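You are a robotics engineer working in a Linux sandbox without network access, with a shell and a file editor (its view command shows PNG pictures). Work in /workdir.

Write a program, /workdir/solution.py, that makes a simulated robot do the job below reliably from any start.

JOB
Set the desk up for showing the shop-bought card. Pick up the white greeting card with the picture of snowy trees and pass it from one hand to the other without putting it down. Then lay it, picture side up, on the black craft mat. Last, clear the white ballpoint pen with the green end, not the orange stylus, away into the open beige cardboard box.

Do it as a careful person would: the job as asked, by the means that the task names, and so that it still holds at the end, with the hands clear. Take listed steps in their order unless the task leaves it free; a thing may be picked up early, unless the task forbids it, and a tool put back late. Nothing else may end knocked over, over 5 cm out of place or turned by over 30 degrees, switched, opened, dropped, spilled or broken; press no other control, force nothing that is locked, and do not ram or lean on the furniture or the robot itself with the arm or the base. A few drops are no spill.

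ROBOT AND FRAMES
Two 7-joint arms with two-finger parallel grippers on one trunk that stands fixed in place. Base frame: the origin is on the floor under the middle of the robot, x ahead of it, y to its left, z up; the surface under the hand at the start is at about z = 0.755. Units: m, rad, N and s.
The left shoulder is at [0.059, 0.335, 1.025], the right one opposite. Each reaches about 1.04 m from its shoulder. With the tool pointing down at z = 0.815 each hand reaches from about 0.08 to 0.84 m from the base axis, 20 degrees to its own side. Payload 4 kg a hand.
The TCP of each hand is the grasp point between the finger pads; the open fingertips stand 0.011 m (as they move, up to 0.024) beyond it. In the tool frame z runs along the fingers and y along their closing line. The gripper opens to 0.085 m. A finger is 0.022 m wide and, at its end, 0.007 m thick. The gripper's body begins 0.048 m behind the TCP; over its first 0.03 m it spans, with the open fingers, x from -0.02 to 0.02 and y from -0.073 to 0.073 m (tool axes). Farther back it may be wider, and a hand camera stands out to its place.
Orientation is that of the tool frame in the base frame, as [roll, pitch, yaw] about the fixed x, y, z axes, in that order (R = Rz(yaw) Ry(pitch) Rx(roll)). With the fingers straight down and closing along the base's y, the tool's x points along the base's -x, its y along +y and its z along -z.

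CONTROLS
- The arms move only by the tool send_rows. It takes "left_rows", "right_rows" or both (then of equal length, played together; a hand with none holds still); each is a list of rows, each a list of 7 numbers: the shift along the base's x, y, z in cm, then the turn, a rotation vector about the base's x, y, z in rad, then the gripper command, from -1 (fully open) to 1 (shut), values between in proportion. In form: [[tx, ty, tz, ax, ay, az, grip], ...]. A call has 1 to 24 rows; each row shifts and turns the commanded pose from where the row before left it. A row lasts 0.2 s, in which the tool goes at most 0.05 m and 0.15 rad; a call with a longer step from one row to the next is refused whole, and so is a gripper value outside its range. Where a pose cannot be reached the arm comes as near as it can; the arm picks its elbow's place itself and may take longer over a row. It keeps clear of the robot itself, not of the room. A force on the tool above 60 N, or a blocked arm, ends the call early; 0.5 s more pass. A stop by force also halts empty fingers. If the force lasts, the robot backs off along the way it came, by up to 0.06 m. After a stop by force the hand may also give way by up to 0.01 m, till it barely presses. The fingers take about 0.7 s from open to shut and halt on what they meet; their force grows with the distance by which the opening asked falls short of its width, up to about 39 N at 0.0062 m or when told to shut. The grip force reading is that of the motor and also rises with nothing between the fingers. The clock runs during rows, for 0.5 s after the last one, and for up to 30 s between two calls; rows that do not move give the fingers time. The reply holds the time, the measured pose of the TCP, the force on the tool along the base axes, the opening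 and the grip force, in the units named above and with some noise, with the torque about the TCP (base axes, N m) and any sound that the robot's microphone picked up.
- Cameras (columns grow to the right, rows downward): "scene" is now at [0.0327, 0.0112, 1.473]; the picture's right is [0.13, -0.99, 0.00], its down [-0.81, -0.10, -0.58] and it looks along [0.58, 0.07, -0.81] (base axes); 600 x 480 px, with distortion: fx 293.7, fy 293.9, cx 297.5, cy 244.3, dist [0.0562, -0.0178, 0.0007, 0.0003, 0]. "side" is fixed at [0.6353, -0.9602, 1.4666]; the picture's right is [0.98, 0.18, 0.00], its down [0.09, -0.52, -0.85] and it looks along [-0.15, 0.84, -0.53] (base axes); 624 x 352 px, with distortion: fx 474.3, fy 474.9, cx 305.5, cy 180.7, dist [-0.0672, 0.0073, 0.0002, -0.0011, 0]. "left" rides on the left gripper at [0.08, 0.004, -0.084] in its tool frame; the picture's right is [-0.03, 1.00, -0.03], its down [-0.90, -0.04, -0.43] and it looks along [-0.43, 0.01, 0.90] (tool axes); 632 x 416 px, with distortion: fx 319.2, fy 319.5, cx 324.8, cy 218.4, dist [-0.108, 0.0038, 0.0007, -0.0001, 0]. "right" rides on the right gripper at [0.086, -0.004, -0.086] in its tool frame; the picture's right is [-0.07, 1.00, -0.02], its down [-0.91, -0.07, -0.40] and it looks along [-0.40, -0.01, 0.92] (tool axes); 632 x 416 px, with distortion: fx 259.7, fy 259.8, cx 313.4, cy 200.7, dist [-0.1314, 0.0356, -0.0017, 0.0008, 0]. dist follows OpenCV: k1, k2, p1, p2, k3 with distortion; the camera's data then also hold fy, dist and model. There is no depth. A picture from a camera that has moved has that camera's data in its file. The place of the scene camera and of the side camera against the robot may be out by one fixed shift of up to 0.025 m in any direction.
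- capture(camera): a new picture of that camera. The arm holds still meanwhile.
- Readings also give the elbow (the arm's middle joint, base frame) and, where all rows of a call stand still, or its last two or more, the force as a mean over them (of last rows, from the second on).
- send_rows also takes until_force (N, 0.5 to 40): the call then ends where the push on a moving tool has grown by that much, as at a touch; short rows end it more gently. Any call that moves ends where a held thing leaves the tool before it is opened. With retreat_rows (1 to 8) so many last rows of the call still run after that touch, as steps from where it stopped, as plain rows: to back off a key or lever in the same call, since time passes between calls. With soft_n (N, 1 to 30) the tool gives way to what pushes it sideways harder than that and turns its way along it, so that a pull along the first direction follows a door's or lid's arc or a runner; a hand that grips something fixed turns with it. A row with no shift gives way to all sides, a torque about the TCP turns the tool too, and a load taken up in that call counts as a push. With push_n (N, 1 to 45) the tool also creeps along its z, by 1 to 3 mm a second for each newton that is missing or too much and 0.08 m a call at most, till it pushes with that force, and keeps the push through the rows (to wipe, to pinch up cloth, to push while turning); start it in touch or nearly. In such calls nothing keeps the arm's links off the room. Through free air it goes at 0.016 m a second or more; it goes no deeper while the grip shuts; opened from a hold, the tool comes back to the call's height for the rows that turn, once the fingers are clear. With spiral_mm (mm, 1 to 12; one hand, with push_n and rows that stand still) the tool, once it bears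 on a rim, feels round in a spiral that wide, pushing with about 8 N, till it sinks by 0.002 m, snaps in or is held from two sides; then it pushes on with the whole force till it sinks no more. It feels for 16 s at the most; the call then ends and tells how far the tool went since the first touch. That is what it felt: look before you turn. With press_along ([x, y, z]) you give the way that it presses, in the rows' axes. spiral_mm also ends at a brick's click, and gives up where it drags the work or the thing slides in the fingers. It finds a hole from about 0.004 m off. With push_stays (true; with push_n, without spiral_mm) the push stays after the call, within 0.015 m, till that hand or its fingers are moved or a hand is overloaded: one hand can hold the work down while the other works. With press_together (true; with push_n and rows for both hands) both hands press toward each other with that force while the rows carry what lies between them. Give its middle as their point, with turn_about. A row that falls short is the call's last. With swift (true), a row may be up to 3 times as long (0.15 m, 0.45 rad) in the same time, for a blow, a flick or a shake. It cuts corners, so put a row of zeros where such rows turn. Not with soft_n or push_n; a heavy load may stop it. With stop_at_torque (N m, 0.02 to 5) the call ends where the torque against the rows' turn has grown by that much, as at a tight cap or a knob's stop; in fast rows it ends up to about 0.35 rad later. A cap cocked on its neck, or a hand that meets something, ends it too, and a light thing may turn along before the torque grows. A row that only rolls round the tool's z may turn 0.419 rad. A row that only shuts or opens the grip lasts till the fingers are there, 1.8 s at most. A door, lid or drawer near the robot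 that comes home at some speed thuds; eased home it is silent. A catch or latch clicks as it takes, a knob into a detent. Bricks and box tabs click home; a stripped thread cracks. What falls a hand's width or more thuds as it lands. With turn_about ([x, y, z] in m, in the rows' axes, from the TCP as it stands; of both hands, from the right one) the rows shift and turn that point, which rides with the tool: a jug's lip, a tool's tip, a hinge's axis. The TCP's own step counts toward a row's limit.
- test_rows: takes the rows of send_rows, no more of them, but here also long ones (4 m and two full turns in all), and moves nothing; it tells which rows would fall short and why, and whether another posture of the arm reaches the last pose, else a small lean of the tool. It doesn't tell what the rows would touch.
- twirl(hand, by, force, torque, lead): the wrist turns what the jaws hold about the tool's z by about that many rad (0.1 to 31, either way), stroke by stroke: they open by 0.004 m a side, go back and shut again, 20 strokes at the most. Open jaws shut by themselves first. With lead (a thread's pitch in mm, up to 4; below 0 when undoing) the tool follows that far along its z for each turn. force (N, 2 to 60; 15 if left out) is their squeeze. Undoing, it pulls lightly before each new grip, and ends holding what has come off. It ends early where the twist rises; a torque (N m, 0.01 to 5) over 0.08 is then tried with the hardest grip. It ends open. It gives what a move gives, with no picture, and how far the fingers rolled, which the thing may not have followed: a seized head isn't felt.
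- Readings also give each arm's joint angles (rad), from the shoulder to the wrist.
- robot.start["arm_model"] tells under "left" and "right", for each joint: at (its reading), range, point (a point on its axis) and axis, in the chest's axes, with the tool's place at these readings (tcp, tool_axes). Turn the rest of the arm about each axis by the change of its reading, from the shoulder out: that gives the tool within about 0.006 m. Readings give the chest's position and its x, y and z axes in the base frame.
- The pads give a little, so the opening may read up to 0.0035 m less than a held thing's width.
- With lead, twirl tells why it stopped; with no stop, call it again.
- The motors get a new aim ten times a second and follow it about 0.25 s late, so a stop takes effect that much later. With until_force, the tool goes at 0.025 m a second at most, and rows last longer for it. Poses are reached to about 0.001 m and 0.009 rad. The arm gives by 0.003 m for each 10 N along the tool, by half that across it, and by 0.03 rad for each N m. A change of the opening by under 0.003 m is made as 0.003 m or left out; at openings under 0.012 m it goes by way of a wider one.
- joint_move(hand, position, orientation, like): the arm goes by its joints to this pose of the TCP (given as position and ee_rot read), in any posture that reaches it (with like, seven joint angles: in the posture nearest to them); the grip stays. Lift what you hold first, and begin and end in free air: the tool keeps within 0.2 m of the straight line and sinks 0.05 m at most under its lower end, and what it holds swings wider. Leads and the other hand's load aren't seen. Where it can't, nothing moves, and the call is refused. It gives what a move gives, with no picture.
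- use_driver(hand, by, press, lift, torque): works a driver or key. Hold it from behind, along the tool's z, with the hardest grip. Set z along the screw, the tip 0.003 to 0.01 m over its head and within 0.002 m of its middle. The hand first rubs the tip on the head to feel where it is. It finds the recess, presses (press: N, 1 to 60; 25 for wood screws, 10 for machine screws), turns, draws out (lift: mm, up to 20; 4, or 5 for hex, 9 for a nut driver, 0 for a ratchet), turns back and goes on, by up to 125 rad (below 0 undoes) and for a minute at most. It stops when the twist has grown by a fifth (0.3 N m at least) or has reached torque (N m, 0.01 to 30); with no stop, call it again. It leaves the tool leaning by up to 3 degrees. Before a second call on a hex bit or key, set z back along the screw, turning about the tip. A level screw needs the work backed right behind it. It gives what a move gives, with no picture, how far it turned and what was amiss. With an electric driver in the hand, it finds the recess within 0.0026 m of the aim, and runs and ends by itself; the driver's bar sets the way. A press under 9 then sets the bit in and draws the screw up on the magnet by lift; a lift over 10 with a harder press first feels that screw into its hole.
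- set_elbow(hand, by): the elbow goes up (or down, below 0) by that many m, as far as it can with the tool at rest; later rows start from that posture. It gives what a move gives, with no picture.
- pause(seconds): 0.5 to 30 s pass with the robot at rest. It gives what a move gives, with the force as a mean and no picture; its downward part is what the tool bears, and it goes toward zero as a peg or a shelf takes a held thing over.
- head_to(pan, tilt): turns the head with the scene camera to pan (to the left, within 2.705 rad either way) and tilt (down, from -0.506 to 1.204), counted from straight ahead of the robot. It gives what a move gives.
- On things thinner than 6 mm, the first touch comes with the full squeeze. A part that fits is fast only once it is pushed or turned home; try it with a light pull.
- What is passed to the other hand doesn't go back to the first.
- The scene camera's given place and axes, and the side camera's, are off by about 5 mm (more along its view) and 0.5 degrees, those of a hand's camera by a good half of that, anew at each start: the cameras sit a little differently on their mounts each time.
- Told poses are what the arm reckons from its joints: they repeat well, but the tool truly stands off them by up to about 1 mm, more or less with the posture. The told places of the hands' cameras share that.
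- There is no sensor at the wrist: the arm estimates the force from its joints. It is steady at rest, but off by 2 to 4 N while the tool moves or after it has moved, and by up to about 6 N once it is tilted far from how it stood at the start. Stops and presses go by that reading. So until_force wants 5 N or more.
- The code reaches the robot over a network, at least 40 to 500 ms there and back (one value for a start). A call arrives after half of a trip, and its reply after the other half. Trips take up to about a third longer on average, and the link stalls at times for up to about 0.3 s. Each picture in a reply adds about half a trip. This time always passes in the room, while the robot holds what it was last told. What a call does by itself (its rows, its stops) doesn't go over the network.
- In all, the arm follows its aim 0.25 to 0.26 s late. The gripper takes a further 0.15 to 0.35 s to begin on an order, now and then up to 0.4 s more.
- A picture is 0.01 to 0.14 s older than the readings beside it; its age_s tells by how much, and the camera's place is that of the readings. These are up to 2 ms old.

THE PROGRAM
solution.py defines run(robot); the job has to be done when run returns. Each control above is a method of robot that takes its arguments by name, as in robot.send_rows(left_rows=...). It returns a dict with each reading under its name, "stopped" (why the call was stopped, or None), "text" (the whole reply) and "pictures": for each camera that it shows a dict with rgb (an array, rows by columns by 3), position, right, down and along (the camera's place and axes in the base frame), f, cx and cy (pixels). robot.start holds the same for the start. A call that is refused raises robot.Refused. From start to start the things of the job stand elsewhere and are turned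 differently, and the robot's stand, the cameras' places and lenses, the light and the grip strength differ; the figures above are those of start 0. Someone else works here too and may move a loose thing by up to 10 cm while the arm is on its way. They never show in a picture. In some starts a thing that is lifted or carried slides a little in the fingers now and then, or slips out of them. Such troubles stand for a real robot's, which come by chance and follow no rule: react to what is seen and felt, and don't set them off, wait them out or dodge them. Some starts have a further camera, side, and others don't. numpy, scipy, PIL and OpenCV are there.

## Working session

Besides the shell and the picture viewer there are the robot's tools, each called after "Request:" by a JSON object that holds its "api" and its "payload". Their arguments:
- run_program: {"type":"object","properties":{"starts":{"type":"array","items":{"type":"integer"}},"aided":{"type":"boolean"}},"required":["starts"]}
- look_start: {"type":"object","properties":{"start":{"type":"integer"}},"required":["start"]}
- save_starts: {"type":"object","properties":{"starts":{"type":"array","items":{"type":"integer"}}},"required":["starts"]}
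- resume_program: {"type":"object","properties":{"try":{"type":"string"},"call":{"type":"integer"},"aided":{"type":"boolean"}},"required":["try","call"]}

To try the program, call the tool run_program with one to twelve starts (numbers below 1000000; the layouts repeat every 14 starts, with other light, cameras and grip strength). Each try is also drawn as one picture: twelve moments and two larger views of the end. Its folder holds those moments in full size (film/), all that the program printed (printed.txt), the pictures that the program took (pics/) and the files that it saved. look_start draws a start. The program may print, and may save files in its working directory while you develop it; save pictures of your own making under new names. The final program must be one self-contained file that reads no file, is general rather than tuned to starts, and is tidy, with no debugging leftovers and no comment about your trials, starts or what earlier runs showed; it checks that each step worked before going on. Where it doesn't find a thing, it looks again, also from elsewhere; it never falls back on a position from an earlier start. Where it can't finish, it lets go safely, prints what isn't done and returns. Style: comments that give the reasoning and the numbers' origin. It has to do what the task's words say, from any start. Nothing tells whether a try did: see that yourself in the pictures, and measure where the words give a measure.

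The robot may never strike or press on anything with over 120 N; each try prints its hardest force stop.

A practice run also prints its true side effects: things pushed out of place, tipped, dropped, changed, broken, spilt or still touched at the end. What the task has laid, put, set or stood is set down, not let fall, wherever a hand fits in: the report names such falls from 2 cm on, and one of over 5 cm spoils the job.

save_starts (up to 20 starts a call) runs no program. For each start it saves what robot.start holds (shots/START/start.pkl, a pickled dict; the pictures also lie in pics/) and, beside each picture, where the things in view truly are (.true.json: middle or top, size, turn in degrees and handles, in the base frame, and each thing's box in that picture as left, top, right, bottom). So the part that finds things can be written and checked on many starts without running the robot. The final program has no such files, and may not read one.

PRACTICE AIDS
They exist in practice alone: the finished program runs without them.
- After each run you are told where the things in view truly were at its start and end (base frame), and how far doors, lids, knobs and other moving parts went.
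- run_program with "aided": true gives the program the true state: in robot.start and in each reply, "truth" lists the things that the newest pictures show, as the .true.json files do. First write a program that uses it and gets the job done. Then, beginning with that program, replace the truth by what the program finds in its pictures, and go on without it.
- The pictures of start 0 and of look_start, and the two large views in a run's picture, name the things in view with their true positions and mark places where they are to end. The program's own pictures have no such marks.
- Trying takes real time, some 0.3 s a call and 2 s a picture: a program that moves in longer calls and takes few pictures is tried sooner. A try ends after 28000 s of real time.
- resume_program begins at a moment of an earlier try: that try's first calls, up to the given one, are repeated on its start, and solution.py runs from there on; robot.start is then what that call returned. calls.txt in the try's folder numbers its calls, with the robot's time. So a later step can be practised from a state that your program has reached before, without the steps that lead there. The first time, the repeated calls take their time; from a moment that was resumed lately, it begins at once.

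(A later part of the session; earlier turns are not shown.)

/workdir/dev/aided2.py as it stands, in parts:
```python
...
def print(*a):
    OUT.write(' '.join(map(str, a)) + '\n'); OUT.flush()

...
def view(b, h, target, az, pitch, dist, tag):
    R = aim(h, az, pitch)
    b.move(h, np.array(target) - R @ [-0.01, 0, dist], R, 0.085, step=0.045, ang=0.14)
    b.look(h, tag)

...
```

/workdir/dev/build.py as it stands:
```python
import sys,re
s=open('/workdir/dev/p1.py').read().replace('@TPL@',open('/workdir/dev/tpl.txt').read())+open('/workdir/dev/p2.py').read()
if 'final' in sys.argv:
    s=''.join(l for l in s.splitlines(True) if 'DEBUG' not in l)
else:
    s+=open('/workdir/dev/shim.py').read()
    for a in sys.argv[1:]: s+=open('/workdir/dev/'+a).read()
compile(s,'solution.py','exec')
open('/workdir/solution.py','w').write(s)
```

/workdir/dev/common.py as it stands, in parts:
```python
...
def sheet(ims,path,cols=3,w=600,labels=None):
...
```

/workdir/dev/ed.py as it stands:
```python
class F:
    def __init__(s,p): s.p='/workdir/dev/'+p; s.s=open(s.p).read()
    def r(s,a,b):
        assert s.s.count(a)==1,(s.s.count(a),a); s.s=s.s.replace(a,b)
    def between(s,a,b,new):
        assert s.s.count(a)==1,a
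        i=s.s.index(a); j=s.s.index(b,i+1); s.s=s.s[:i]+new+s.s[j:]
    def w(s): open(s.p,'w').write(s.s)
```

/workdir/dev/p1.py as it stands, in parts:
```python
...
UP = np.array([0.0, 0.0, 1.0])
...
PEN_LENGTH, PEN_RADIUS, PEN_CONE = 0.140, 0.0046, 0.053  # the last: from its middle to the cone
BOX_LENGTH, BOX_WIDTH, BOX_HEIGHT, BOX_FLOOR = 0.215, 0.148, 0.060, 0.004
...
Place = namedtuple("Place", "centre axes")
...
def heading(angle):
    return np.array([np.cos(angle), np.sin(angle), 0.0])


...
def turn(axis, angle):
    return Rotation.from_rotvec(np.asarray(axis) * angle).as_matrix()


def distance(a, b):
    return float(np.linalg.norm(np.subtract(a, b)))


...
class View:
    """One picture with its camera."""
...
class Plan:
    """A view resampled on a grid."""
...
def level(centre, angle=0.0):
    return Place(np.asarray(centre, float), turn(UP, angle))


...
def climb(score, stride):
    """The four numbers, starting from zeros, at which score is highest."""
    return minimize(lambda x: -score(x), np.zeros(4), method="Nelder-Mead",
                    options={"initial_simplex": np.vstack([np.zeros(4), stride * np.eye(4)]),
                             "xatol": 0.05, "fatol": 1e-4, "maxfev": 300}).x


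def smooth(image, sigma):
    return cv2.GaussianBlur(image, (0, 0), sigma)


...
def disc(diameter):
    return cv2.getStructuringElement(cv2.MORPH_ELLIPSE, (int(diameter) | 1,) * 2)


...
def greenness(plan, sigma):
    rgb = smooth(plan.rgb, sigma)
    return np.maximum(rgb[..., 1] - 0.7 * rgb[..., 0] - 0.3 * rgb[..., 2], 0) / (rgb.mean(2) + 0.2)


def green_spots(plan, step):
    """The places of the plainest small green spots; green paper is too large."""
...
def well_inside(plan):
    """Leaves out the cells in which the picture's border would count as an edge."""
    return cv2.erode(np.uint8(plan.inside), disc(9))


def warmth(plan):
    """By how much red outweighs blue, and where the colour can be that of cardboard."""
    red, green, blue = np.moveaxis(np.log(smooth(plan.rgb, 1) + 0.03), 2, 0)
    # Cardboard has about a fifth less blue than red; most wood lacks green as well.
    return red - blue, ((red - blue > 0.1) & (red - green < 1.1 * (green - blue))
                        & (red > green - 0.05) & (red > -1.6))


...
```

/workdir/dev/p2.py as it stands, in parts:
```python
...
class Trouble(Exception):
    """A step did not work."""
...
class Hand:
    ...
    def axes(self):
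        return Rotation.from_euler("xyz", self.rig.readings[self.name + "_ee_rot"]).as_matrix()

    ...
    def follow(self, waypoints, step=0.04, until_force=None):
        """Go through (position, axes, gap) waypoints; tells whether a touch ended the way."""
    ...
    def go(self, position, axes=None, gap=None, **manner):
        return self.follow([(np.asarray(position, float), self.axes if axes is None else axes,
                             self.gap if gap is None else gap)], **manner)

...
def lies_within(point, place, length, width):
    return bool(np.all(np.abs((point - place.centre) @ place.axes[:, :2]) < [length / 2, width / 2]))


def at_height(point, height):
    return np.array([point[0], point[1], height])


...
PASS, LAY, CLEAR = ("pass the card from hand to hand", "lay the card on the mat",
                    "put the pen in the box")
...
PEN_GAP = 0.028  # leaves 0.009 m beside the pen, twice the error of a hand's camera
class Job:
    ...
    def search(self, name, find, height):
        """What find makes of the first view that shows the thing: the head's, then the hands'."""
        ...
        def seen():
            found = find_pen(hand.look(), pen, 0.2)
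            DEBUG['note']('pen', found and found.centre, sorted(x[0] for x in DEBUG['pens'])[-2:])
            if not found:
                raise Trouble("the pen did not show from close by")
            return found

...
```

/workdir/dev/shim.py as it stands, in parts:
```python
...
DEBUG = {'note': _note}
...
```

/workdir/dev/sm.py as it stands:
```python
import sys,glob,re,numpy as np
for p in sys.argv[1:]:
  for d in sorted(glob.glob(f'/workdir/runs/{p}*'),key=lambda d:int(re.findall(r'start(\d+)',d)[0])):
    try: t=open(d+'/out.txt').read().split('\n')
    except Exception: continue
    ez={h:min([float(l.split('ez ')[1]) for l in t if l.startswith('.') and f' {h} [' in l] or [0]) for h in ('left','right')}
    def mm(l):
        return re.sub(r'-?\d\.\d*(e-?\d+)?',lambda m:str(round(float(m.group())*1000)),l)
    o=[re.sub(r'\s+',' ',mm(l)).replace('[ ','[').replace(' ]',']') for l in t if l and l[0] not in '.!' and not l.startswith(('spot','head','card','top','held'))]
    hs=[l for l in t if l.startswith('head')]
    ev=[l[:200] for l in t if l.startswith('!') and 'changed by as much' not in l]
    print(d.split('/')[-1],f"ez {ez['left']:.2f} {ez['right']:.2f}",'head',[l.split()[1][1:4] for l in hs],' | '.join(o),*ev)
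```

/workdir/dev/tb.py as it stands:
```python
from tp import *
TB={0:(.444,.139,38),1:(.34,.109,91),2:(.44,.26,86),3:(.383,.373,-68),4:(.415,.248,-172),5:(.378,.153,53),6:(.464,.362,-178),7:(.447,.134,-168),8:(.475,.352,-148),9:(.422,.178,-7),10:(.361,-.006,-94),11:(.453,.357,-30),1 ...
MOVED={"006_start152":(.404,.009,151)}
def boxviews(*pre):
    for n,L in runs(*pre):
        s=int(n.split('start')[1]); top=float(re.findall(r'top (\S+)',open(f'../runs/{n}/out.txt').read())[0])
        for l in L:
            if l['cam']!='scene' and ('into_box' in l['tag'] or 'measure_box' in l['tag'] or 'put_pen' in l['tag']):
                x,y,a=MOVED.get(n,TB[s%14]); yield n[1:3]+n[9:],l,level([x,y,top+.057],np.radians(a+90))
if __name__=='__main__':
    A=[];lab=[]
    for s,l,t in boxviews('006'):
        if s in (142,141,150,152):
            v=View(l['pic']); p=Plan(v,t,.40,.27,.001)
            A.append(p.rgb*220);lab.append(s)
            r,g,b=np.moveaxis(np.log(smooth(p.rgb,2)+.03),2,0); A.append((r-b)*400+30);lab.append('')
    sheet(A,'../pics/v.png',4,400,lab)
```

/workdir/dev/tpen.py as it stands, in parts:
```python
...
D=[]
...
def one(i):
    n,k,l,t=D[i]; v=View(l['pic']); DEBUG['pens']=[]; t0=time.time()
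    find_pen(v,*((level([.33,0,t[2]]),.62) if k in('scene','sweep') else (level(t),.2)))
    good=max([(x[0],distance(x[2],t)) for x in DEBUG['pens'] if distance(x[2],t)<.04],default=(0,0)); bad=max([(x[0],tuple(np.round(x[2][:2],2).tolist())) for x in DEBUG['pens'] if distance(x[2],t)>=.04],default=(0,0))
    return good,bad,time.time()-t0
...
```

View /workdir/pics/v.png

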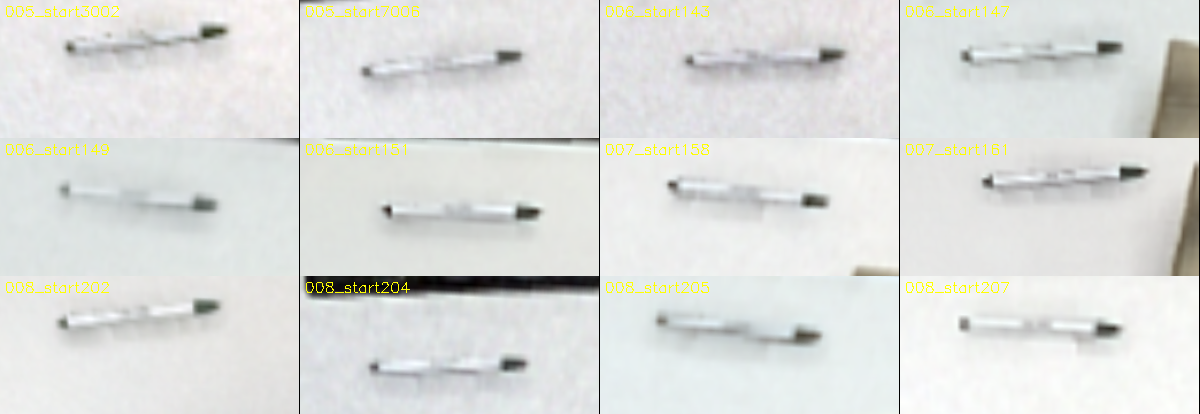

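```bash
cd /workdir/dev && cat > e3.py <<'E'
from ed import F
f=F('p1.py')
f.between('def green_spots(plan, step):','def well_inside(','''def cone_spots(plan, step):
    """The places of the plainest small spots that are green or, as green looks from afar, dark."""
    ring = np.uint8(disc(0.04 / step))
    ring[1:-1, 1:-1] &= 1 - disc(len(ring) - 2)
    grey = smooth(plan.grey, 0.003 / step)
    dark = cv2.morphologyEx(grey, cv2.MORPH_BLACKHAT, disc(0.02 / step)) * well_inside(plan)
    for sign in (greenness(plan, 0.002 / step), dark / 8):
        # What goes on to 0.02 m from its middle, as a sheet or a seam does, is no spot.
        alone = sign - 3 * cv2.filter2D(sign, -1, ring / ring.sum())
        spots = (sign == maximum_filter(sign, int(0.012 / step) | 1)) & (alone > 0.02)
        yield from plan.points[spots][np.argsort(-alone[spots])[:20]]


def pen_parts(blur):
    """Soft masks of the pen's parts and of the ground's, in a strip of 170 x 30 mm.

    The pen's are the barrel, the cone, the button, the two flanks (shadow) and their halves at
    the button's end (the clip lies on either side). The ground's let its shade vary smoothly.
    """
    y, x = np.mgrid[-14:15:2, -84:85:2]
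    barrel = (x > -61) & (x < 47) & (abs(y) < 3)
    cone = (x > 47) & (abs(y) < np.minimum((72 - x) / 3.5, 5))
    button = (x > -71) & (x < -61) & (abs(y) < 3)
    flanks = [(x > -61) & (x < end) & (abs(y - side) < 2) for end in (47, -20) for side in (-5, 5)]
    pen = [smooth(np.float32(part), blur / 0.002) for part in (barrel, cone, button, *flanks)]
    ground = [np.maximum(1 - abs(x - knot) / KN, 0) * (y / 14) ** power
              for knot in range(-84, 85, KN) for power in (0, 1)]
    return np.dstack(pen), np.dstack(ground)
KN = 28
ROWS = (slice(0, 11), slice(4, 15))


def find_pen(view, near, radius):
    """The white pen with the green cone, in the plane of near; or None.

    Each small spot is tried as the cone. A pen is there if its parts, each of one colour, explain
    most of what the ground alone does not. The stylus has orange bands and no green: it fails.
    """
    blur = 0.0018  # hides the lettering on the barrel
    pixel = distance(view.eye, near.centre) / view.focal[0]
    pen_masks, ground_masks = pen_parts(np.hypot(blur, 0.6 * pixel))
    # Either margin of the strip may be left out, as the pen may lie against the mat or a wall.
    models = []
    for rows in ROWS:
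        masks = np.dstack([ground_masks, pen_masks])[rows]
        models.append((rows, *np.linalg.qr(masks.reshape(-1, masks.shape[2]))))
    first = ground_masks.shape[2]
    # With pixels this coarse the camera loses the cone's colour, and more things look like a pen.
    green, least = (-0.05, 0.75) if view.eye[2] - near.centre[2] > 0.5 else (0, 0.6)

    def likeness(pen, stretch):
        plan = Plan(view, Place(pen.centre, pen.axes * [stretch, 1, 1]), 0.170, 0.030, 0.002)
        best = 0.0
        for rows, basis, triangle in models if plan.inside.all() else ():
            rgb = plan.rgb[rows]
            if LIGHT:
                light = smooth(plan.grey[[0, 1] if rows.start == 0 else [-2, -1]].mean(0, keepdims=True), 0.006 / 0.002) + 0.05
                rgb = rgb * (light.mean() / light)[..., None]
            strip = smooth(rgb, blur / 0.002).reshape(-1, 3)
            shares = basis.T @ strip
            colours = np.linalg.solve(triangle, shares)
            barrel, cone, button = colours[first:first + 3] + colours[:first:2].mean(0)
            if (barrel.mean() > 0.4 and np.ptp(barrel) < 0.25 * barrel.mean()
                    and cone.mean() < 0.6 * barrel.mean() and cone[1] - cone[0] > green
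                    and button.mean() < 0.88 * barrel.mean()):
                unexplained = (strip ** 2).sum(dtype=float) - (shares[:first] ** 2).sum()
                best = max(best, (shares[first:] ** 2).sum() / unexplained)
        return best

    def fit(cone):
        guess, stretch = max(((level(cone - PEN_CONE * stretch * heading(angle), angle), stretch)
                              for angle in radians(np.arange(0, 360, 2.5))
                              for stretch in (0.97, 1.03)), key=lambda pen: likeness(*pen))

        def varied(x):
            # A unit of each variable moves the pen's ends by about 1 mm.
            return (Place(guess.centre + guess.axes[:, :2] @ x[:2] * 0.001,
                          guess.axes @ turn(UP, x[2] * 0.015)),
                    np.clip(stretch + x[3] * 0.015, 0.9, 1.1))

        best = varied(climb(lambda x: likeness(*varied(x)), 1.5))
        return likeness(*best), best[0]

    step = 0.0015
    fits = [fit(cone) for cone in cone_spots(Plan(view, near, 2 * radius, 2 * radius, step), step)]
    DEBUG['pens'] = [(round(float(a), 2), 0, p.centre) for a, p in fits]
    share, pen = max(fits, key=lambda fit: fit[0], default=(0, None))
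    return pen if share > least else None
LIGHT = 0


''')
f.w()
f=F('tpen.py'); f.r("def one(i):","for a in sys.argv[1:]: exec(a,find_pen.__globals__)\ndef one(i):"); f.w()
E
python3 e3.py; time python3 tpen.py;  python3 tpen.py LIGHT=1
```

```text
scene 38 true [0.83, 0.86, 0.86, 0.87, 0.87, 0.87] med 0.89 err 29 false [(0.88, (0.79, 0.28)), (0.88, (0.77, 0.39)), (0.87, (0.71, 0.4)), (0.87, (0.75, 0.22)), (0.78, (0.59, 0.32))] t 3.3
high 30 true [0.89, 0.9, 0.9, 0.9, 0.9, 0.91] med 0.92 err 2 false [(0.68, (0.77, -0.21)), (0.68, (0.69, -0.02)), (0.66, (0.76, -0.14)), (0.66, (0.81, 0.13)), (0.62, (0.75, -0.0))] t 1.8
near 30 true [0.81, 0.81, 0.81, 0.81, 0.82, 0.82] med 0.835 err 2 false [(0.7, (0.8, -0.23)), (0.63, (0.73, -0.2)), (0.58, (0.75, -0.04)), (0.48, (0.73, -0.01)), (0.44, (0.65, 0.03))] t 1.6
in 28 true [0.84, 0.87, 0.89, 0.9, 0.9, 0.9] med 0.92 err 13 false [(0.54, (0.22, 0.42)), (0.49, (0.32, 0.41)), (0.46, (0.28, 0.34)), (0.44, (0.65, 0.12)), (0.4, (0.66, 0.01))] t 0.9
scene 38 true [0.83, 0.85, 0.88, 0.88, 0.88, 0.88] med 0.895 err 29 false [(0.91, (0.73, 0.19)), (0.9, (0.69, 0.24)), (0.88, (0.78, 0.4)), (0.88, (0.86, -0.27)), (0.88, (0.62, 0.16))] t 4.2
high 30 true [0.89, 0.9, 0.9, 0.91, 0.91, 0.91] med 0.92 err 2 false [(0.75, (0.65, -0.06)), (0.74, (0.77, -0.21)), (0.72, (0.76, -0.14)), (0.69, (0.71, 0.0)), (0.66, (0.77, 0.12))] t 2.1
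near 30 true [0.59, 0.61, 0.79, 0.81, 0.82, 0.82] med 0.84 err 4 false [(0.72, (0.8, -0.23)), (0.7, (0.56, -0.12)), (0.66, (0.73, -0.2)), (0.66, (0.51, -0.14)), (0.64, (0.77, 0.12))] t 2.4
in 28 true [0.83, 0.9, 0.9, 0.9, 0.9, 0.9] med 0.925 err 2 false [(0.64, (0.62, 0.12)), (0.58, (0.63, -0.08)), (0.55, (0.27, 0.35)), (0.54, (0.43, 0.26)), (0.48, (0.32, 0.41))] t 1.1
real	1m39.692s
user	3m6.046s
sys	0m1.523s
```

```bash
cd /workdir/dev && cat > e4.py <<'E'
from ed import F
f=F('p1.py')
f.between("            rgb = plan.rgb[rows]\n","            shares = basis.T","            strip = smooth(plan.rgb[rows], blur / 0.002).reshape(-1, 3)\n")
f.r("LIGHT = 0\n","PEN = 0.05\n")
f.between("                unexplained = ","        return best","""                ground = basis[:, :first] @ shares[:first]
                # Some of the ground's own contrast counts too, or paper on the mat would pass.
                total = ((strip - ground) ** 2 + PEN * (ground - ground.mean(0)) ** 2).sum()
                best = max(best, (shares[first:] ** 2).sum() / total)
""")
f.w()
E
python3 e4.py; python3 tpen.py;  python3 tpen.py PEN=0.1 KN=42
```

```text
scene 38 true [0.77, 0.79, 0.79, 0.79, 0.79, 0.8] med 0.825 err 29 false [(0.74, (0.75, 0.22)), (0.73, (0.79, 0.28)), (0.73, (0.77, 0.39)), (0.72, (0.71, 0.4)), (0.67, (0.59, 0.32))] t 3.5
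high 30 true [0.85, 0.86, 0.86, 0.87, 0.87, 0.87] med 0.885 err 2 false [(0.62, (0.77, -0.21)), (0.57, (0.77, 0.13)), (0.56, (0.74, 0.0)), (0.56, (0.69, -0.02)), (0.55, (0.73, -0.01))] t 1.6
near 30 true [0.74, 0.75, 0.76, 0.76, 0.76, 0.76] med 0.78 err 2 false [(0.52, (0.8, -0.22)), (0.5, (0.75, -0.04)), (0.49, (0.73, -0.01)), (0.47, (0.73, -0.19)), (0.34, (0.65, 0.03))] t 1.7
in 28 true [0.78, 0.83, 0.83, 0.84, 0.84, 0.85] med 0.875 err 4 false [(0.4, (0.22, 0.42)), (0.3, (0.34, 0.43)), (0.29, (0.27, 0.19)), (0.29, (0.32, 0.41)), (0.29, (0.28, 0.34))] t 1.1
scene 38 true [0.85, 0.86, 0.86, 0.87, 0.87, 0.87] med 0.89 err 29 false [(0.75, (0.22, -0.45)), (0.7, (0.2, 0.46)), (0.7, (0.71, 0.4)), (0.7, (0.77, 0.3)), (0.69, (0.74, -0.05))] t 3.3
high 30 true [0.87, 0.87, 0.87, 0.88, 0.88, 0.88] med 0.89 err 2 false [(0.57, (0.32, -0.21)), (0.56, (0.4, -0.12)), (0.5, (0.74, -0.0)), (0.5, (0.82, -0.21)), (0.48, (0.71, -0.01))] t 1.5
near 30 true [0.69, 0.73, 0.74, 0.74, 0.75, 0.75] med 0.77 err 2 false [(0.52, (0.8, -0.23)), (0.44, (0.56, 0.03)), (0.44, (0.61, 0.07)), (0.43, (0.62, 0.22)), (0.42, (0.67, 0.1))] t 1.7
in 28 true [0.77, 0.81, 0.81, 0.82, 0.84, 0.84] med 0.89 err 4 false [(0.57, (0.3, 0.46)), (0.46, (0.59, 0.0)), (0.43, (0.33, 0.43)), (0.4, (0.26, 0.2)), (0.39, (0.31, 0.26))] t 0.9
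```

```bash
cd /workdir/dev && sed -i 's/^KN = 28/KN = 42/; s/^PEN = 0.05/PEN = 0.1/' p1.py && sed -i "s/DEBUG\['pens'\] = \[(round(float(a), 2), 0, p.centre)/DEBUG['pens'] = [(round(float(a), 2), p, p.centre)/" p1.py && cat > v9.py <<'E'
from tpen import *
def two(i):
    x=one(i); n,k,l,t=D[i]
    return [(p[0],k,Plan(View(l['pic']),p[1],.2,.06,.001).rgb*220) for p in DEBUG['pens'] if distance(p[2],t)>.04 and p[0]>(.6 if k=='scene' else .47)]
with Pool(2) as P: O=sum(P.map(two,range(len(D))),[])
O.sort(key=lambda o:-o[0]); O=O[:28]
sheet([o[2] for o in O],'../pics/v.png',4,300,[f'{o[1]} {o[0]}' for o in O])
E
python3 v9.py
```

```text
(no output)
```

View /workdir/pics/v.png

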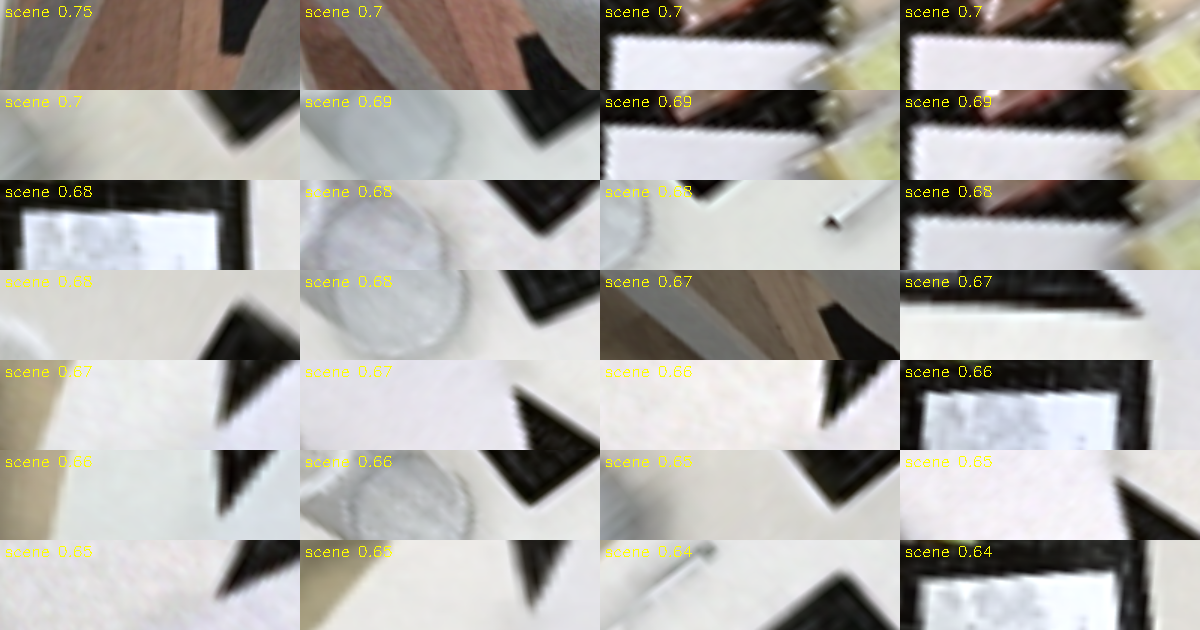

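```bash
cd /workdir/dev && cat > v10.py <<'E'
from tpen import *
def two(i):
    x=one(i); n,k,l,t=D[i]; v=View(l['pic']); o=[]
    for sc,p,c in DEBUG['pens']:
        ok=distance(c,t)<.04
        if (ok and sc==x[0][0]) or (not ok and sc>.5):
            g=Plan(v,p,.17,.03,.002).grey; prof=g[:,15:62].mean(1); b=prof[6:9].max()
            o.append((k,ok,sc,min(1-prof[3:7].min()/b,1-prof[8:12].min()/b),max(1-prof[3:7].min()/b,1-prof[8:12].min()/b),1-g[6:9,4:12].min()/b))
    return o
with Pool(2) as P: O=sum(P.map(two,range(len(D))),[])
for k in ('scene','high','near','in'):
  for ok in (True,False):
    a=np.array([o[2:] for o in O if o[0]==k and o[1]==ok])
    if len(a): print(k,ok,len(a),np.round(np.percentile(a,[0,10,50,90,100],axis=0).T,2).tolist())
print(sorted([np.round(o[2:],2).tolist() for o in O if not o[1] and o[3]>.03])[::-1][:12])
E
python3 v10.py
```

```text
scene True 64 [[0.85, 0.87, 0.89, 0.92, 0.93], [0.0, 0.0, 0.05, 0.1, 0.12], [0.0, 0.13, 0.21, 0.26, 0.31], [0.08, 0.46, 0.59, 0.68, 0.73]]
scene False 144 [[0.51, 0.51, 0.56, 0.67, 0.75], [0.0, 0.0, 0.01, 0.04, 0.21], [0.0, 0.01, 0.05, 0.67, 0.92], [-0.01, 0.04, 0.21, 0.77, 0.99]]
high True 59 [[0.87, 0.88, 0.89, 0.9, 0.9], [0.08, 0.12, 0.18, 0.24, 0.25], [0.53, 0.54, 0.61, 0.68, 0.72], [0.65, 0.72, 0.8, 0.85, 0.89]]
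high False 2 [[0.56, 0.56, 0.56, 0.57, 0.57], [0.0, 0.0, 0.0, 0.0, 0.0], [0.0, 0.09, 0.45, 0.8, 0.89], [0.05, 0.14, 0.49, 0.84, 0.93]]
near True 53 [[0.69, 0.74, 0.77, 0.79, 0.8], [0.03, 0.05, 0.13, 0.19, 0.27], [0.49, 0.53, 0.6, 0.7, 0.74], [0.61, 0.66, 0.78, 0.84, 0.86]]
near False 1 [[0.52, 0.52, 0.52, 0.52, 0.52], [0.01, 0.01, 0.01, 0.01, 0.01], [0.89, 0.89, 0.89, 0.89, 0.89], [0.12, 0.12, 0.12, 0.12, 0.12]]
in True 57 [[0.77, 0.82, 0.89, 0.91, 0.93], [0.16, 0.32, 0.42, 0.52, 0.6], [0.39, 0.44, 0.55, 0.72, 0.76], [0.49, 0.6, 0.75, 0.85, 0.9]]
in False 1 [[0.57, 0.57, 0.57, 0.57, 0.57], [0.0, 0.0, 0.0, 0.0, 0.0], [0.01, 0.01, 0.01, 0.01, 0.01], [0.11, 0.11, 0.11, 0.11, 0.11]]
[[0.7, 0.04, 0.89, 0.01], [0.7, 0.03, 0.89, 0.06], [0.69, 0.04, 0.92, 0.03], [0.68, 0.04, 0.36, 0.2], [0.68, 0.03, 0.89, 0.09], [0.66, 0.04, 0.41, 0.22], [0.64, 0.05, 0.66, 0.26], [0.62, 0.21, 0.4, 0.16], [0.62, 0.08, 0.69, 0.1], [0.62, 0.05, 0.71, 0.2], [0.62, 0.05, 0.64, 0.37], [0.62, 0.03, 0.66, 0.17]]
```

```bash
cd /workdir/dev && cat > e5.py <<'E'
from ed import F
f=F('p1.py')
f.between("        best = 0.0\n        for rows, basis","    def fit(cone):",'''        best = 0.0
        for rows, basis, triangle in models if plan.inside.all() else ():
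            strip = smooth(plan.rgb[rows], blur / 0.002)
            shares = basis.T @ strip.reshape(-1, 3)
            colours = np.linalg.solve(triangle, shares)
            barrel, cone, button = colours[first:first + 3] + colours[:first:2].mean(0)
            if (barrel.mean() > 0.4 and np.ptp(barrel) < 0.25 * barrel.mean()
                    and cone.mean() < 0.6 * barrel.mean() and cone[1] - cone[0] > green
                    and button.mean() < 0.88 * barrel.mean()):
                ground, whole = ((basis[:, :count] @ shares[:count]).reshape(strip.shape)
                                 for count in (first, len(shares)))
                # A tenth of the ground's contrast counts against it, or paper on the mat would pass.
                uneven = PEN * (ground - ground.mean((0, 1))) ** 2
                # The cone's third and the rest count alike, or any dark corner would pass.
                before, after = (np.add.reduceat(((strip - model) ** 2 + uneven).sum((0, 2)), [0, 57])
                                 for model in (ground, whole))
                best = max(best, 1 - (after / before).mean())
        return best

''')
f.w()
E
python3 e5.py; python3 tpen.py;  python3 tpen.py PEN=0.04
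```

```text
scene 38 true [0.83, 0.84, 0.84, 0.84, 0.85, 0.85] med 0.87 err 30 false [(0.69, (0.71, 0.4)), (0.68, (0.78, 0.3)), (0.68, (0.77, 0.3)), (0.66, (0.72, 0.17)), (0.66, (0.77, 0.39))] t 3.9
high 30 true [0.86, 0.87, 0.87, 0.87, 0.87, 0.88] med 0.88 err 2 false [(0.53, (0.68, 0.04)), (0.52, (0.82, -0.21)), (0.43, (0.49, -0.15)), (0.42, (0.83, -0.23)), (0.4, (0.49, -0.09))] t 1.6
near 30 true [0.71, 0.74, 0.74, 0.75, 0.75, 0.75] med 0.77 err 2 false [(0.62, (0.79, -0.23)), (0.39, (0.63, -0.04)), (0.39, (0.6, -0.04)), (0.39, (0.64, 0.02)), (0.38, (0.61, -0.09))] t 2.0
in 28 true [0.81, 0.82, 0.82, 0.82, 0.84, 0.86] med 0.89 err 4 false [(0.45, (0.27, 0.36)), (0.43, (0.32, 0.41)), (0.39, (0.33, 0.43)), (0.38, (0.28, 0.2)), (0.35, (0.6, 0.15))] t 0.9
scene 38 true [0.84, 0.85, 0.86, 0.86, 0.86, 0.86] med 0.88 err 29 false [(0.78, (0.71, 0.4)), (0.77, (0.78, 0.3)), (0.77, (0.78, 0.39)), (0.77, (0.77, 0.3)), (0.76, (0.78, 0.42))] t 3.8
high 30 true [0.88, 0.88, 0.89, 0.89, 0.89, 0.89] med 0.9 err 2 false [(0.67, (0.68, 0.04)), (0.6, (0.82, -0.21)), (0.48, (0.83, -0.23)), (0.45, (0.49, -0.15)), (0.44, (0.49, -0.09))] t 2.1
near 30 true [0.75, 0.77, 0.77, 0.78, 0.78, 0.78] med 0.795 err 2 false [(0.68, (0.8, -0.23)), (0.44, (0.63, -0.04)), (0.44, (0.6, -0.04)), (0.44, (0.64, 0.02)), (0.42, (0.67, 0.1))] t 2.0
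in 28 true [0.85, 0.85, 0.86, 0.87, 0.88, 0.88] med 0.905 err 4 false [(0.52, (0.32, 0.41)), (0.5, (0.27, 0.36)), (0.44, (0.33, 0.43)), (0.43, (0.7, 0.01)), (0.43, (0.28, 0.2))] t 1.2
```

```bash
cd /workdir/dev && cat > e6.py <<'E'
from ed import F
f=F('p1.py')
f.between('def pen_parts(blur):','def well_inside(','''def pen_models(blur):
    """Least-squares models of a strip of 170 x 30 mm round the pen, as (rows, Q, R).

    First come ten terms for a ground whose shade varies smoothly. Then the barrel, the cone, the
    button, the two flanks (shadow) and their halves at the button's end (the clip lies on either
    side). Each model leaves out one margin, as the pen may lie against the mat or a wall.
    """
    y, x = np.mgrid[-14:15:2, -84:85:2]
    ground = [np.maximum(1 - abs(x - knot) / 42, 0) * slope
              for slope in (1, y / 14) for knot in range(-84, 85, 42)]
    barrel = (x > -61) & (x < 47) & (abs(y) < 3)
    cone = (x > 47) & (abs(y) < np.minimum((72 - x) / 3.5, 5))
    button = (x > -71) & (x < -61) & (abs(y) < 3)
    flanks = [(x > -61) & (x < end) & (abs(y - side) < 2) for end in (47, -20) for side in (-5, 5)]
    terms = ground + [smooth(np.float32(part), blur / 0.002)
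                      for part in (barrel, cone, button, *flanks)]
    return [(rows, *np.linalg.qr(np.column_stack([term[rows].ravel() for term in terms])))
            for rows in (slice(0, -4), slice(4, None))]


def pen_likeness(strip, q, r, least_green):
    """The share that the pen's parts explain of what the ground does not, if their colours suit."""
    weights = q.T @ strip.reshape(-1, 3)
    colours = np.linalg.solve(r, weights)
    barrel, cone, button = colours[10:13] + colours[:5].mean(0)
    white = barrel.mean() > 0.4 and np.ptp(barrel) < 0.25 * barrel.mean()
    green = cone.mean() < 0.6 * barrel.mean() and cone[1] - cone[0] > least_green
    if not (white and green and button.mean() < 0.88 * barrel.mean()):
        return 0.0
    ground, whole = ((q[:, :count] @ weights[:count]).reshape(strip.shape) for count in (10, None))
    # A tenth of the ground's own contrast counts as unexplained, or paper on the mat would pass.
    uneven = 0.1 * (ground - ground.mean((0, 1))) ** 2
    # The cone's third and the paler rest weigh alike, or any dark corner would pass.
    before, after = (np.add.reduceat(((strip - model) ** 2 + uneven).sum((0, 2)), [0, 57])
                     for model in (ground, whole))
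    return 1 - (after / before).mean()


def find_pen(view, near, radius):
    """The white pen with the green cone, in the plane of near; or None.

    Each small spot is tried as the cone. The stylus has orange bands and no green: it fails.
    """
    blur = 0.0018  # hides the lettering on the barrel
    pixel = distance(view.eye, near.centre) / view.focal[0]
    models = pen_models(np.hypot(blur, 0.6 * pixel))
    # From the head the pen is three pixels wide: the cone loses its colour, and other things
    # match by up to 0.7, the pen by 0.85. From close by these figures are 0.55 and 0.75.
    least_green, least = (-0.05, 0.76) if view.eye[2] - near.centre[2] > 0.5 else (0, 0.6)

    def likeness(pen, stretch):
        plan = Plan(view, Place(pen.centre, pen.axes * [stretch, 1, 1]), 0.170, 0.030, 0.002)
        if not plan.inside.all():
            return 0.0
        return max(pen_likeness(smooth(plan.rgb[rows], blur / 0.002), q, r, least_green)
                   for rows, q, r in models)

    def fit(cone):
        guess, stretch = max(((level(cone - PEN_CONE * stretch * heading(angle), angle), stretch)
                              for angle in radians(np.arange(0, 360, 2.5))
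                              for stretch in (0.97, 1.03)), key=lambda pen: likeness(*pen))

        def varied(x):
            # A unit of each variable moves the pen's ends by about 1 mm.
            return (Place(guess.centre + guess.axes[:, :2] @ x[:2] * 0.001,
                          guess.axes @ turn(UP, x[2] * 0.015)),
                    np.clip(stretch + x[3] * 0.015, 0.9, 1.1))

        best = varied(climb(lambda x: likeness(*varied(x)), 1.5))
        return likeness(*best), best[0]

    step = 0.0015
    fits = [fit(cone) for cone in cone_spots(Plan(view, near, 2 * radius, 2 * radius, step), step)]
    DEBUG['pens'] = [(round(float(a), 2), p, p.centre) for a, p in fits]
    share, pen = max(fits, key=lambda fit: fit[0], default=(0, None))
    return pen if share > least else None


''')
f.between('def well_inside(plan):','def warmth(','')
f.r('''def disc(diameter):
    return cv2.getStructuringElement(cv2.MORPH_ELLIPSE, (int(diameter) | 1,) * 2)
''','''def disc(diameter):
    return cv2.getStructuringElement(cv2.MORPH_ELLIPSE, (int(diameter) | 1,) * 2)


def well_inside(plan):
    """Leaves out the cells in which the picture's border would count as an edge."""
    return cv2.erode(np.uint8(plan.inside), disc(9))
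''')
f.r("from functools import partial\n","")
f.w()
f=F('p2.py')
f.r("(self.left, 0.78, 0.1)","(self.left, 0.72, 0.1)")
f.r('''            raise Trouble("something is in the way to the pen")
        return seen()
''','''            raise Trouble("something is in the way to the pen")
        last = seen()
        if distance(last.centre, pen.centre) > 0.012:
            raise Trouble("the pen has moved")
        return last
''')
f.r('''        # From afar the pen is a few pixels wide, and other things are more easily taken for it.
        pen = self.search("the pen", partial(find_pen, least=0.75), PEN_RADIUS)
''','''        pen = self.search("the pen", find_pen, PEN_RADIUS)
''')
f.r('''    def pick_pen(self):
''','''    def pen_grip(self, pen):
        """The pen's middle or, if the box's wall is too near for the knuckles, another point."""
        def worth(along):
            room = outside(pen.centre + along * pen.axes[:, 0], self.box, BOX_LENGTH, BOX_WIDTH)
            # At the rim's height the knuckles stand out by 0.05 m; the head errs by up to 0.03.
            return min(room, 0.08) - 0.15 * abs(along)

        return pen.centre + max((-0.04, -0.02, 0, 0.02, 0.035), key=worth) * pen.axes[:, 0]

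    def pick_pen(self):
''')
f.r("hand.follow([(pen.centre + height * UP, axes, PEN_GAP) for height in (0.06, 0.04)])","hand.go(self.pen_grip(pen) + 0.06 * UP, axes, PEN_GAP, step=0.01)")
f.between("def lies_within(","def at_height(",'''def outside(point, place, length, width):
    """How far a point lies outside a rectangle."""
    beyond = np.abs((point - place.centre) @ place.axes[:, :2]) - [length / 2, width / 2]
    return np.linalg.norm(np.maximum(beyond, 0))


''')
f.r('''        if not (pen and all(lies_within(pen.centre + end * PEN_LENGTH * pen.axes[:, 0],
                                        self.box, BOX_LENGTH, BOX_WIDTH) for end in (-0.45, 0.45))):
''','''        if not pen or any(outside(pen.centre + end * PEN_LENGTH * pen.axes[:, 0],
                                  self.box, BOX_LENGTH, BOX_WIDTH) for end in (-0.4, 0.4)):
''')
f.r('''                self.setbacks += 1
''','''                self.setbacks += 1
                self.box = None  # a shifted box may be behind any setback
''')
f.w()
f=F('tpen.py'); f.r("elif tag=='search/pick_pen':","elif tag in('search/pick_pen','look_at/search'):"); f.w()
E
python3 e6.py; python3 build.py; R="008_start208 006_start143" python3 tpen.py
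```

```text
scene 2 true [0.84, 0.91] med 0.875 err 17 false [(0.68, (0.77, 0.3)), (0.62, (0.74, -0.61))] t 3.4
sweep 16 true [0.51, 0.55, 0.56, 0.58, 0.59, 0.68, 0.7, 0.71, 0.75, 0.76, 0.78, 0.79, 0.81, 0.84, 0.84, 0.86] med 0.73 err 17 false [(0.72, (0.79, -0.58)), (0.6, (0.79, -0.59)), (0.47, (0.71, 0.0)), (0.47, (0.79, -0.08)), (0.46, (0.88, 0.16))] t 3.2
high 2 true [0.87, 0.88] med 0.875 err 2 false [(0.32, (0.57, 0.05)), (0.18, (0.64, -0.07))] t 1.4
near 2 true [0.74, 0.79] med 0.765 err 1 false [(0.3, (0.56, 0.03)), (0.24, (0.81, -0.06))] t 1.3
in 1 true [0.87] med 0.87 err 0 false [(0.31, (0.31, 0.27))] t 0.6
```

Request:
{"api": "resume_program", "payload": {"try": "008_start208", "call": 1}}

```text
start 208: the program ran to its end; ended at 165 s after 80 calls; force stops 0; side effects: none; picture: runs/009_start208/film.png
truly, at the start (base frame, m): craft mat middle [0.803, 0.1, 0.755], turned -89.0 degrees; ballpoint pen middle [0.587, -0.003, 0.758], turned 1.0 degrees; card box middle [0.434, 0.066, 0.784], turned 152.0 degrees
truly, at the end (base frame, m): craft mat middle [0.803, 0.1, 0.755], turned -89.0 degrees; ballpoint pen middle [0.439, -0.023, 0.762], turned -26.0 degrees; card box middle [0.435, -0.02, 0.784], turned 153.0 degrees; paper sheet middle [0.68, 0.357, 0.755], its own corners [[0.653, 0.482, 0.754], [0.554, 0.384, 0.754], [0.706, 0.231, 0.757], [0.805, 0.329, 0.757]], 100% lying open; paper sheet middle [0.677, 0.352, 0.755], its own corners [[0.653, 0.478, 0.753], [0.552, 0.382, 0.753], [0.701, 0.226, 0.756], [0.802, 0.322, 0.756]], 100% lying open
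truly, parts that move: cover of the winter card turns from 0 (shut) to 170 (open) degrees: -0 at the start, -0 to -0 on the way, -0 at the end; press crank turns from 0 (shut) to 1800 (open) degrees: 0 at the start, 0 to 0 on the way, 0 at the end; press cover plate turns from 0 (shut) to 108 (open) degrees: 0 at the start, 0 to 0 on the way, 0 at the end; press bed slides from 0 (shut) to 250 (open) mm: 0 at the start, 0 to 0 on the way, 0 at the end; roller bearings slides from 0 (shut) to 3 (open) mm: -0 at the start, -0 to -0 on the way, -0 at the end; press roller turns from 0 (shut) to 360 (open) degrees: -0 at the start, -0 to -0 on the way, -0 at the end; pen button slides from 0 (shut) to 4 (open) mm: -0 at the start, -0 to -0 on the way, -0 at the end
The job is done.
```

```bash
cd /workdir/dev && python3 sm.py 009; grep -E "pick_pen" ../runs/009_start208/out.txt | cut -c1-125 | tail -6
cat > skip.py <<'E'
_init = Job.__init__
def _i(self, robot):
    _init(self, robot); self.to_do = [CLEAR]; self.desk = 0.7535; self.spot = level([.73, .1, .756])
Job.__init__ = _i
E
python3 build.py skip.py
```

```text
009_start208 ez 1.18 1.14 head ['.92', '.92', '.82'] stayed [570 0 0] | laid [0 -6 2] 1000 | pen [583 -3 757] [880, 880] | pen [584 -3 757] [740, 750] | box [435 -13 813] 535 | box [439 -18 813] 588 | stayed [576 2 -2] | slid 4 123 | box [434 -15 813] 744 | pen in [433 -20 761] [930, 930]
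. 56 125.0 measure_pen/pick_pen send_rows left [0.5822, -0.0029, 0.8225] w 0.0504 0.0851 F [1.2, 0.8, 1.0] q [0.677, 0.944, 0
. 58 127.6 pick_pen/do send_rows left [0.5839, -0.0029, 0.8179] w 0.0283 0.0851 F [1.3, 1.1, 0.4] q [0.675, 0.946, 0.246, 1.1
. 59 133.2 touch_down/pick_pen send_rows left [0.5836, -0.003, 0.7764] w 0.0283 0.0851 F [0.8, 0.8, 2.0] q [0.674, 1.002, 0.2
! 59 touch_down/pick_pen stopped in row 24 (left hand): the force on the tool changed by as much as was asked; the commanded 
. 60 134.0 pick_pen/do send_rows left [0.5837, -0.0033, 0.7774] w 0.0283 0.0851 F [0.4, 0.7, 1.1] q [0.674, 0.998, 0.239, 1.1
. 61 135.3 grip/pick_pen send_rows left [0.5837, -0.0033, 0.7775] w 0.0092 0.0851 F [0.4, 0.7, 1.1] q [0.674, 0.998, 0.239, 1
```

Request:
{"api": "resume_program", "payload": {"try": "008_start208", "call": 58}}

```text
start 208: the program ran to its end; ended at 208 s after 39 calls; force stops 0; side effects: none; picture: runs/010_start208/film.png
truly, at the start (base frame, m): craft mat middle [0.803, 0.1, 0.755], turned -89.0 degrees; ballpoint pen middle [0.587, -0.003, 0.758], turned 1.0 degrees; card box middle [0.434, 0.066, 0.784], turned 152.0 degrees
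truly, at the end (base frame, m): craft mat middle [0.803, 0.1, 0.755], turned -89.0 degrees; ballpoint pen middle [0.443, -0.019, 0.762], turned -28.0 degrees; card box middle [0.439, -0.022, 0.784], turned 152.0 degrees; paper sheet middle [0.68, 0.357, 0.755], its own corners [[0.653, 0.482, 0.754], [0.554, 0.384, 0.754], [0.706, 0.231, 0.757], [0.805, 0.329, 0.757]], 100% lying open; paper sheet middle [0.677, 0.352, 0.755], its own corners [[0.653, 0.478, 0.753], [0.552, 0.382, 0.753], [0.701, 0.226, 0.756], [0.802, 0.322, 0.756]], 100% lying open
truly, parts that move: cover of the winter card turns from 0 (shut) to 170 (open) degrees: -0 at the start, -0 to -0 on the way, -0 at the end; press crank turns from 0 (shut) to 1800 (open) degrees: 0 at the start, 0 to 0 on the way, 0 at the end; press cover plate turns from 0 (shut) to 108 (open) degrees: 0 at the start, 0 to 0 on the way, 0 at the end; press bed slides from 0 (shut) to 250 (open) mm: 0 at the start, 0 to 0 on the way, 0 at the end; roller bearings slides from 0 (shut) to 3 (open) mm: -0 at the start, -0 to -0 on the way, -0 at the end; press roller turns from 0 (shut) to 360 (open) degrees: -0 at the start, -0 to -0 on the way, -0 at the end; pen button slides from 0 (shut) to 4 (open) mm: -0 at the start, -0 to -0 on the way, -0 at the end
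The job is done.
```

```bash
cd /workdir/dev && python3 sm.py 010; grep -E "pick_pen|look_at" ../runs/010_start208/out.txt | cut -c1-125 | tail -12
```

```text
010_start208 ez 1.23 1.44 head [] pen [582 -3 758] [810, 810] | pen [584 -4 758] [690, 720] | box [444 -18 814] 546 | stayed [475 2 -2] | slid 2 84 | box [438 -15 814] 715 | pen in [438 -16 762] [940, 940]
. 5 134.4 search/pick_pen head_to right [0.4502, -0.5304, 1.0504] w 0.0851 0.0851 F [-2.0, 1.4, 0.0] q [-0.649, 0.206, 0.218,
. 7 139.2 search/pick_pen head_to right [0.4502, -0.5304, 1.0504] w 0.0851 0.0851 F [-2.1, 1.4, -0.1] q [-0.649, 0.206, 0.218
. 9 143.8 search/pick_pen head_to right [0.4502, -0.5304, 1.0504] w 0.0851 0.0851 F [-2.2, 1.4, 0.0] q [-0.649, 0.206, 0.218,
. 11 150.3 look_at/search send_rows left [0.4745, 0.0939, 1.0201] w 0.0851 0.0851 F [-0.1, 1.1, 0.0] q [0.274, 0.234, -0.298,
. 16 166.9 measure_pen/pick_pen send_rows left [0.582, -0.0028, 0.8876] w 0.0504 0.0851 F [0.9, 1.9, 0.3] q [0.672, 0.869, 0.
. 17 170.1 measure_pen/pick_pen send_rows left [0.5813, -0.0021, 0.8212] w 0.0504 0.0851 F [1.1, 2.3, 0.8] q [0.674, 0.939, 0
. 19 173.0 pick_pen/do send_rows left [0.5845, -0.0438, 0.8186] w 0.0283 0.0851 F [0.5, 0.5, -0.3] q [0.714, 1.005, 0.239, 0.
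. 20 178.3 touch_down/pick_pen send_rows left [0.5852, -0.0445, 0.7764] w 0.0288 0.0851 F [0.2, 1.8, 4.3] q [0.712, 1.059, 0.
. 21 179.1 pick_pen/do send_rows left [0.5852, -0.0445, 0.7764] w 0.0288 0.0851 F [0.3, 1.6, 3.7] q [0.712, 1.061, 0.232, 1.0
. 22 180.4 grip/pick_pen send_rows left [0.5846, -0.0448, 0.7769] w 0.0123 0.0851 F [0.2, 1.0, 4.1] q [0.714, 1.059, 0.232, 1
```

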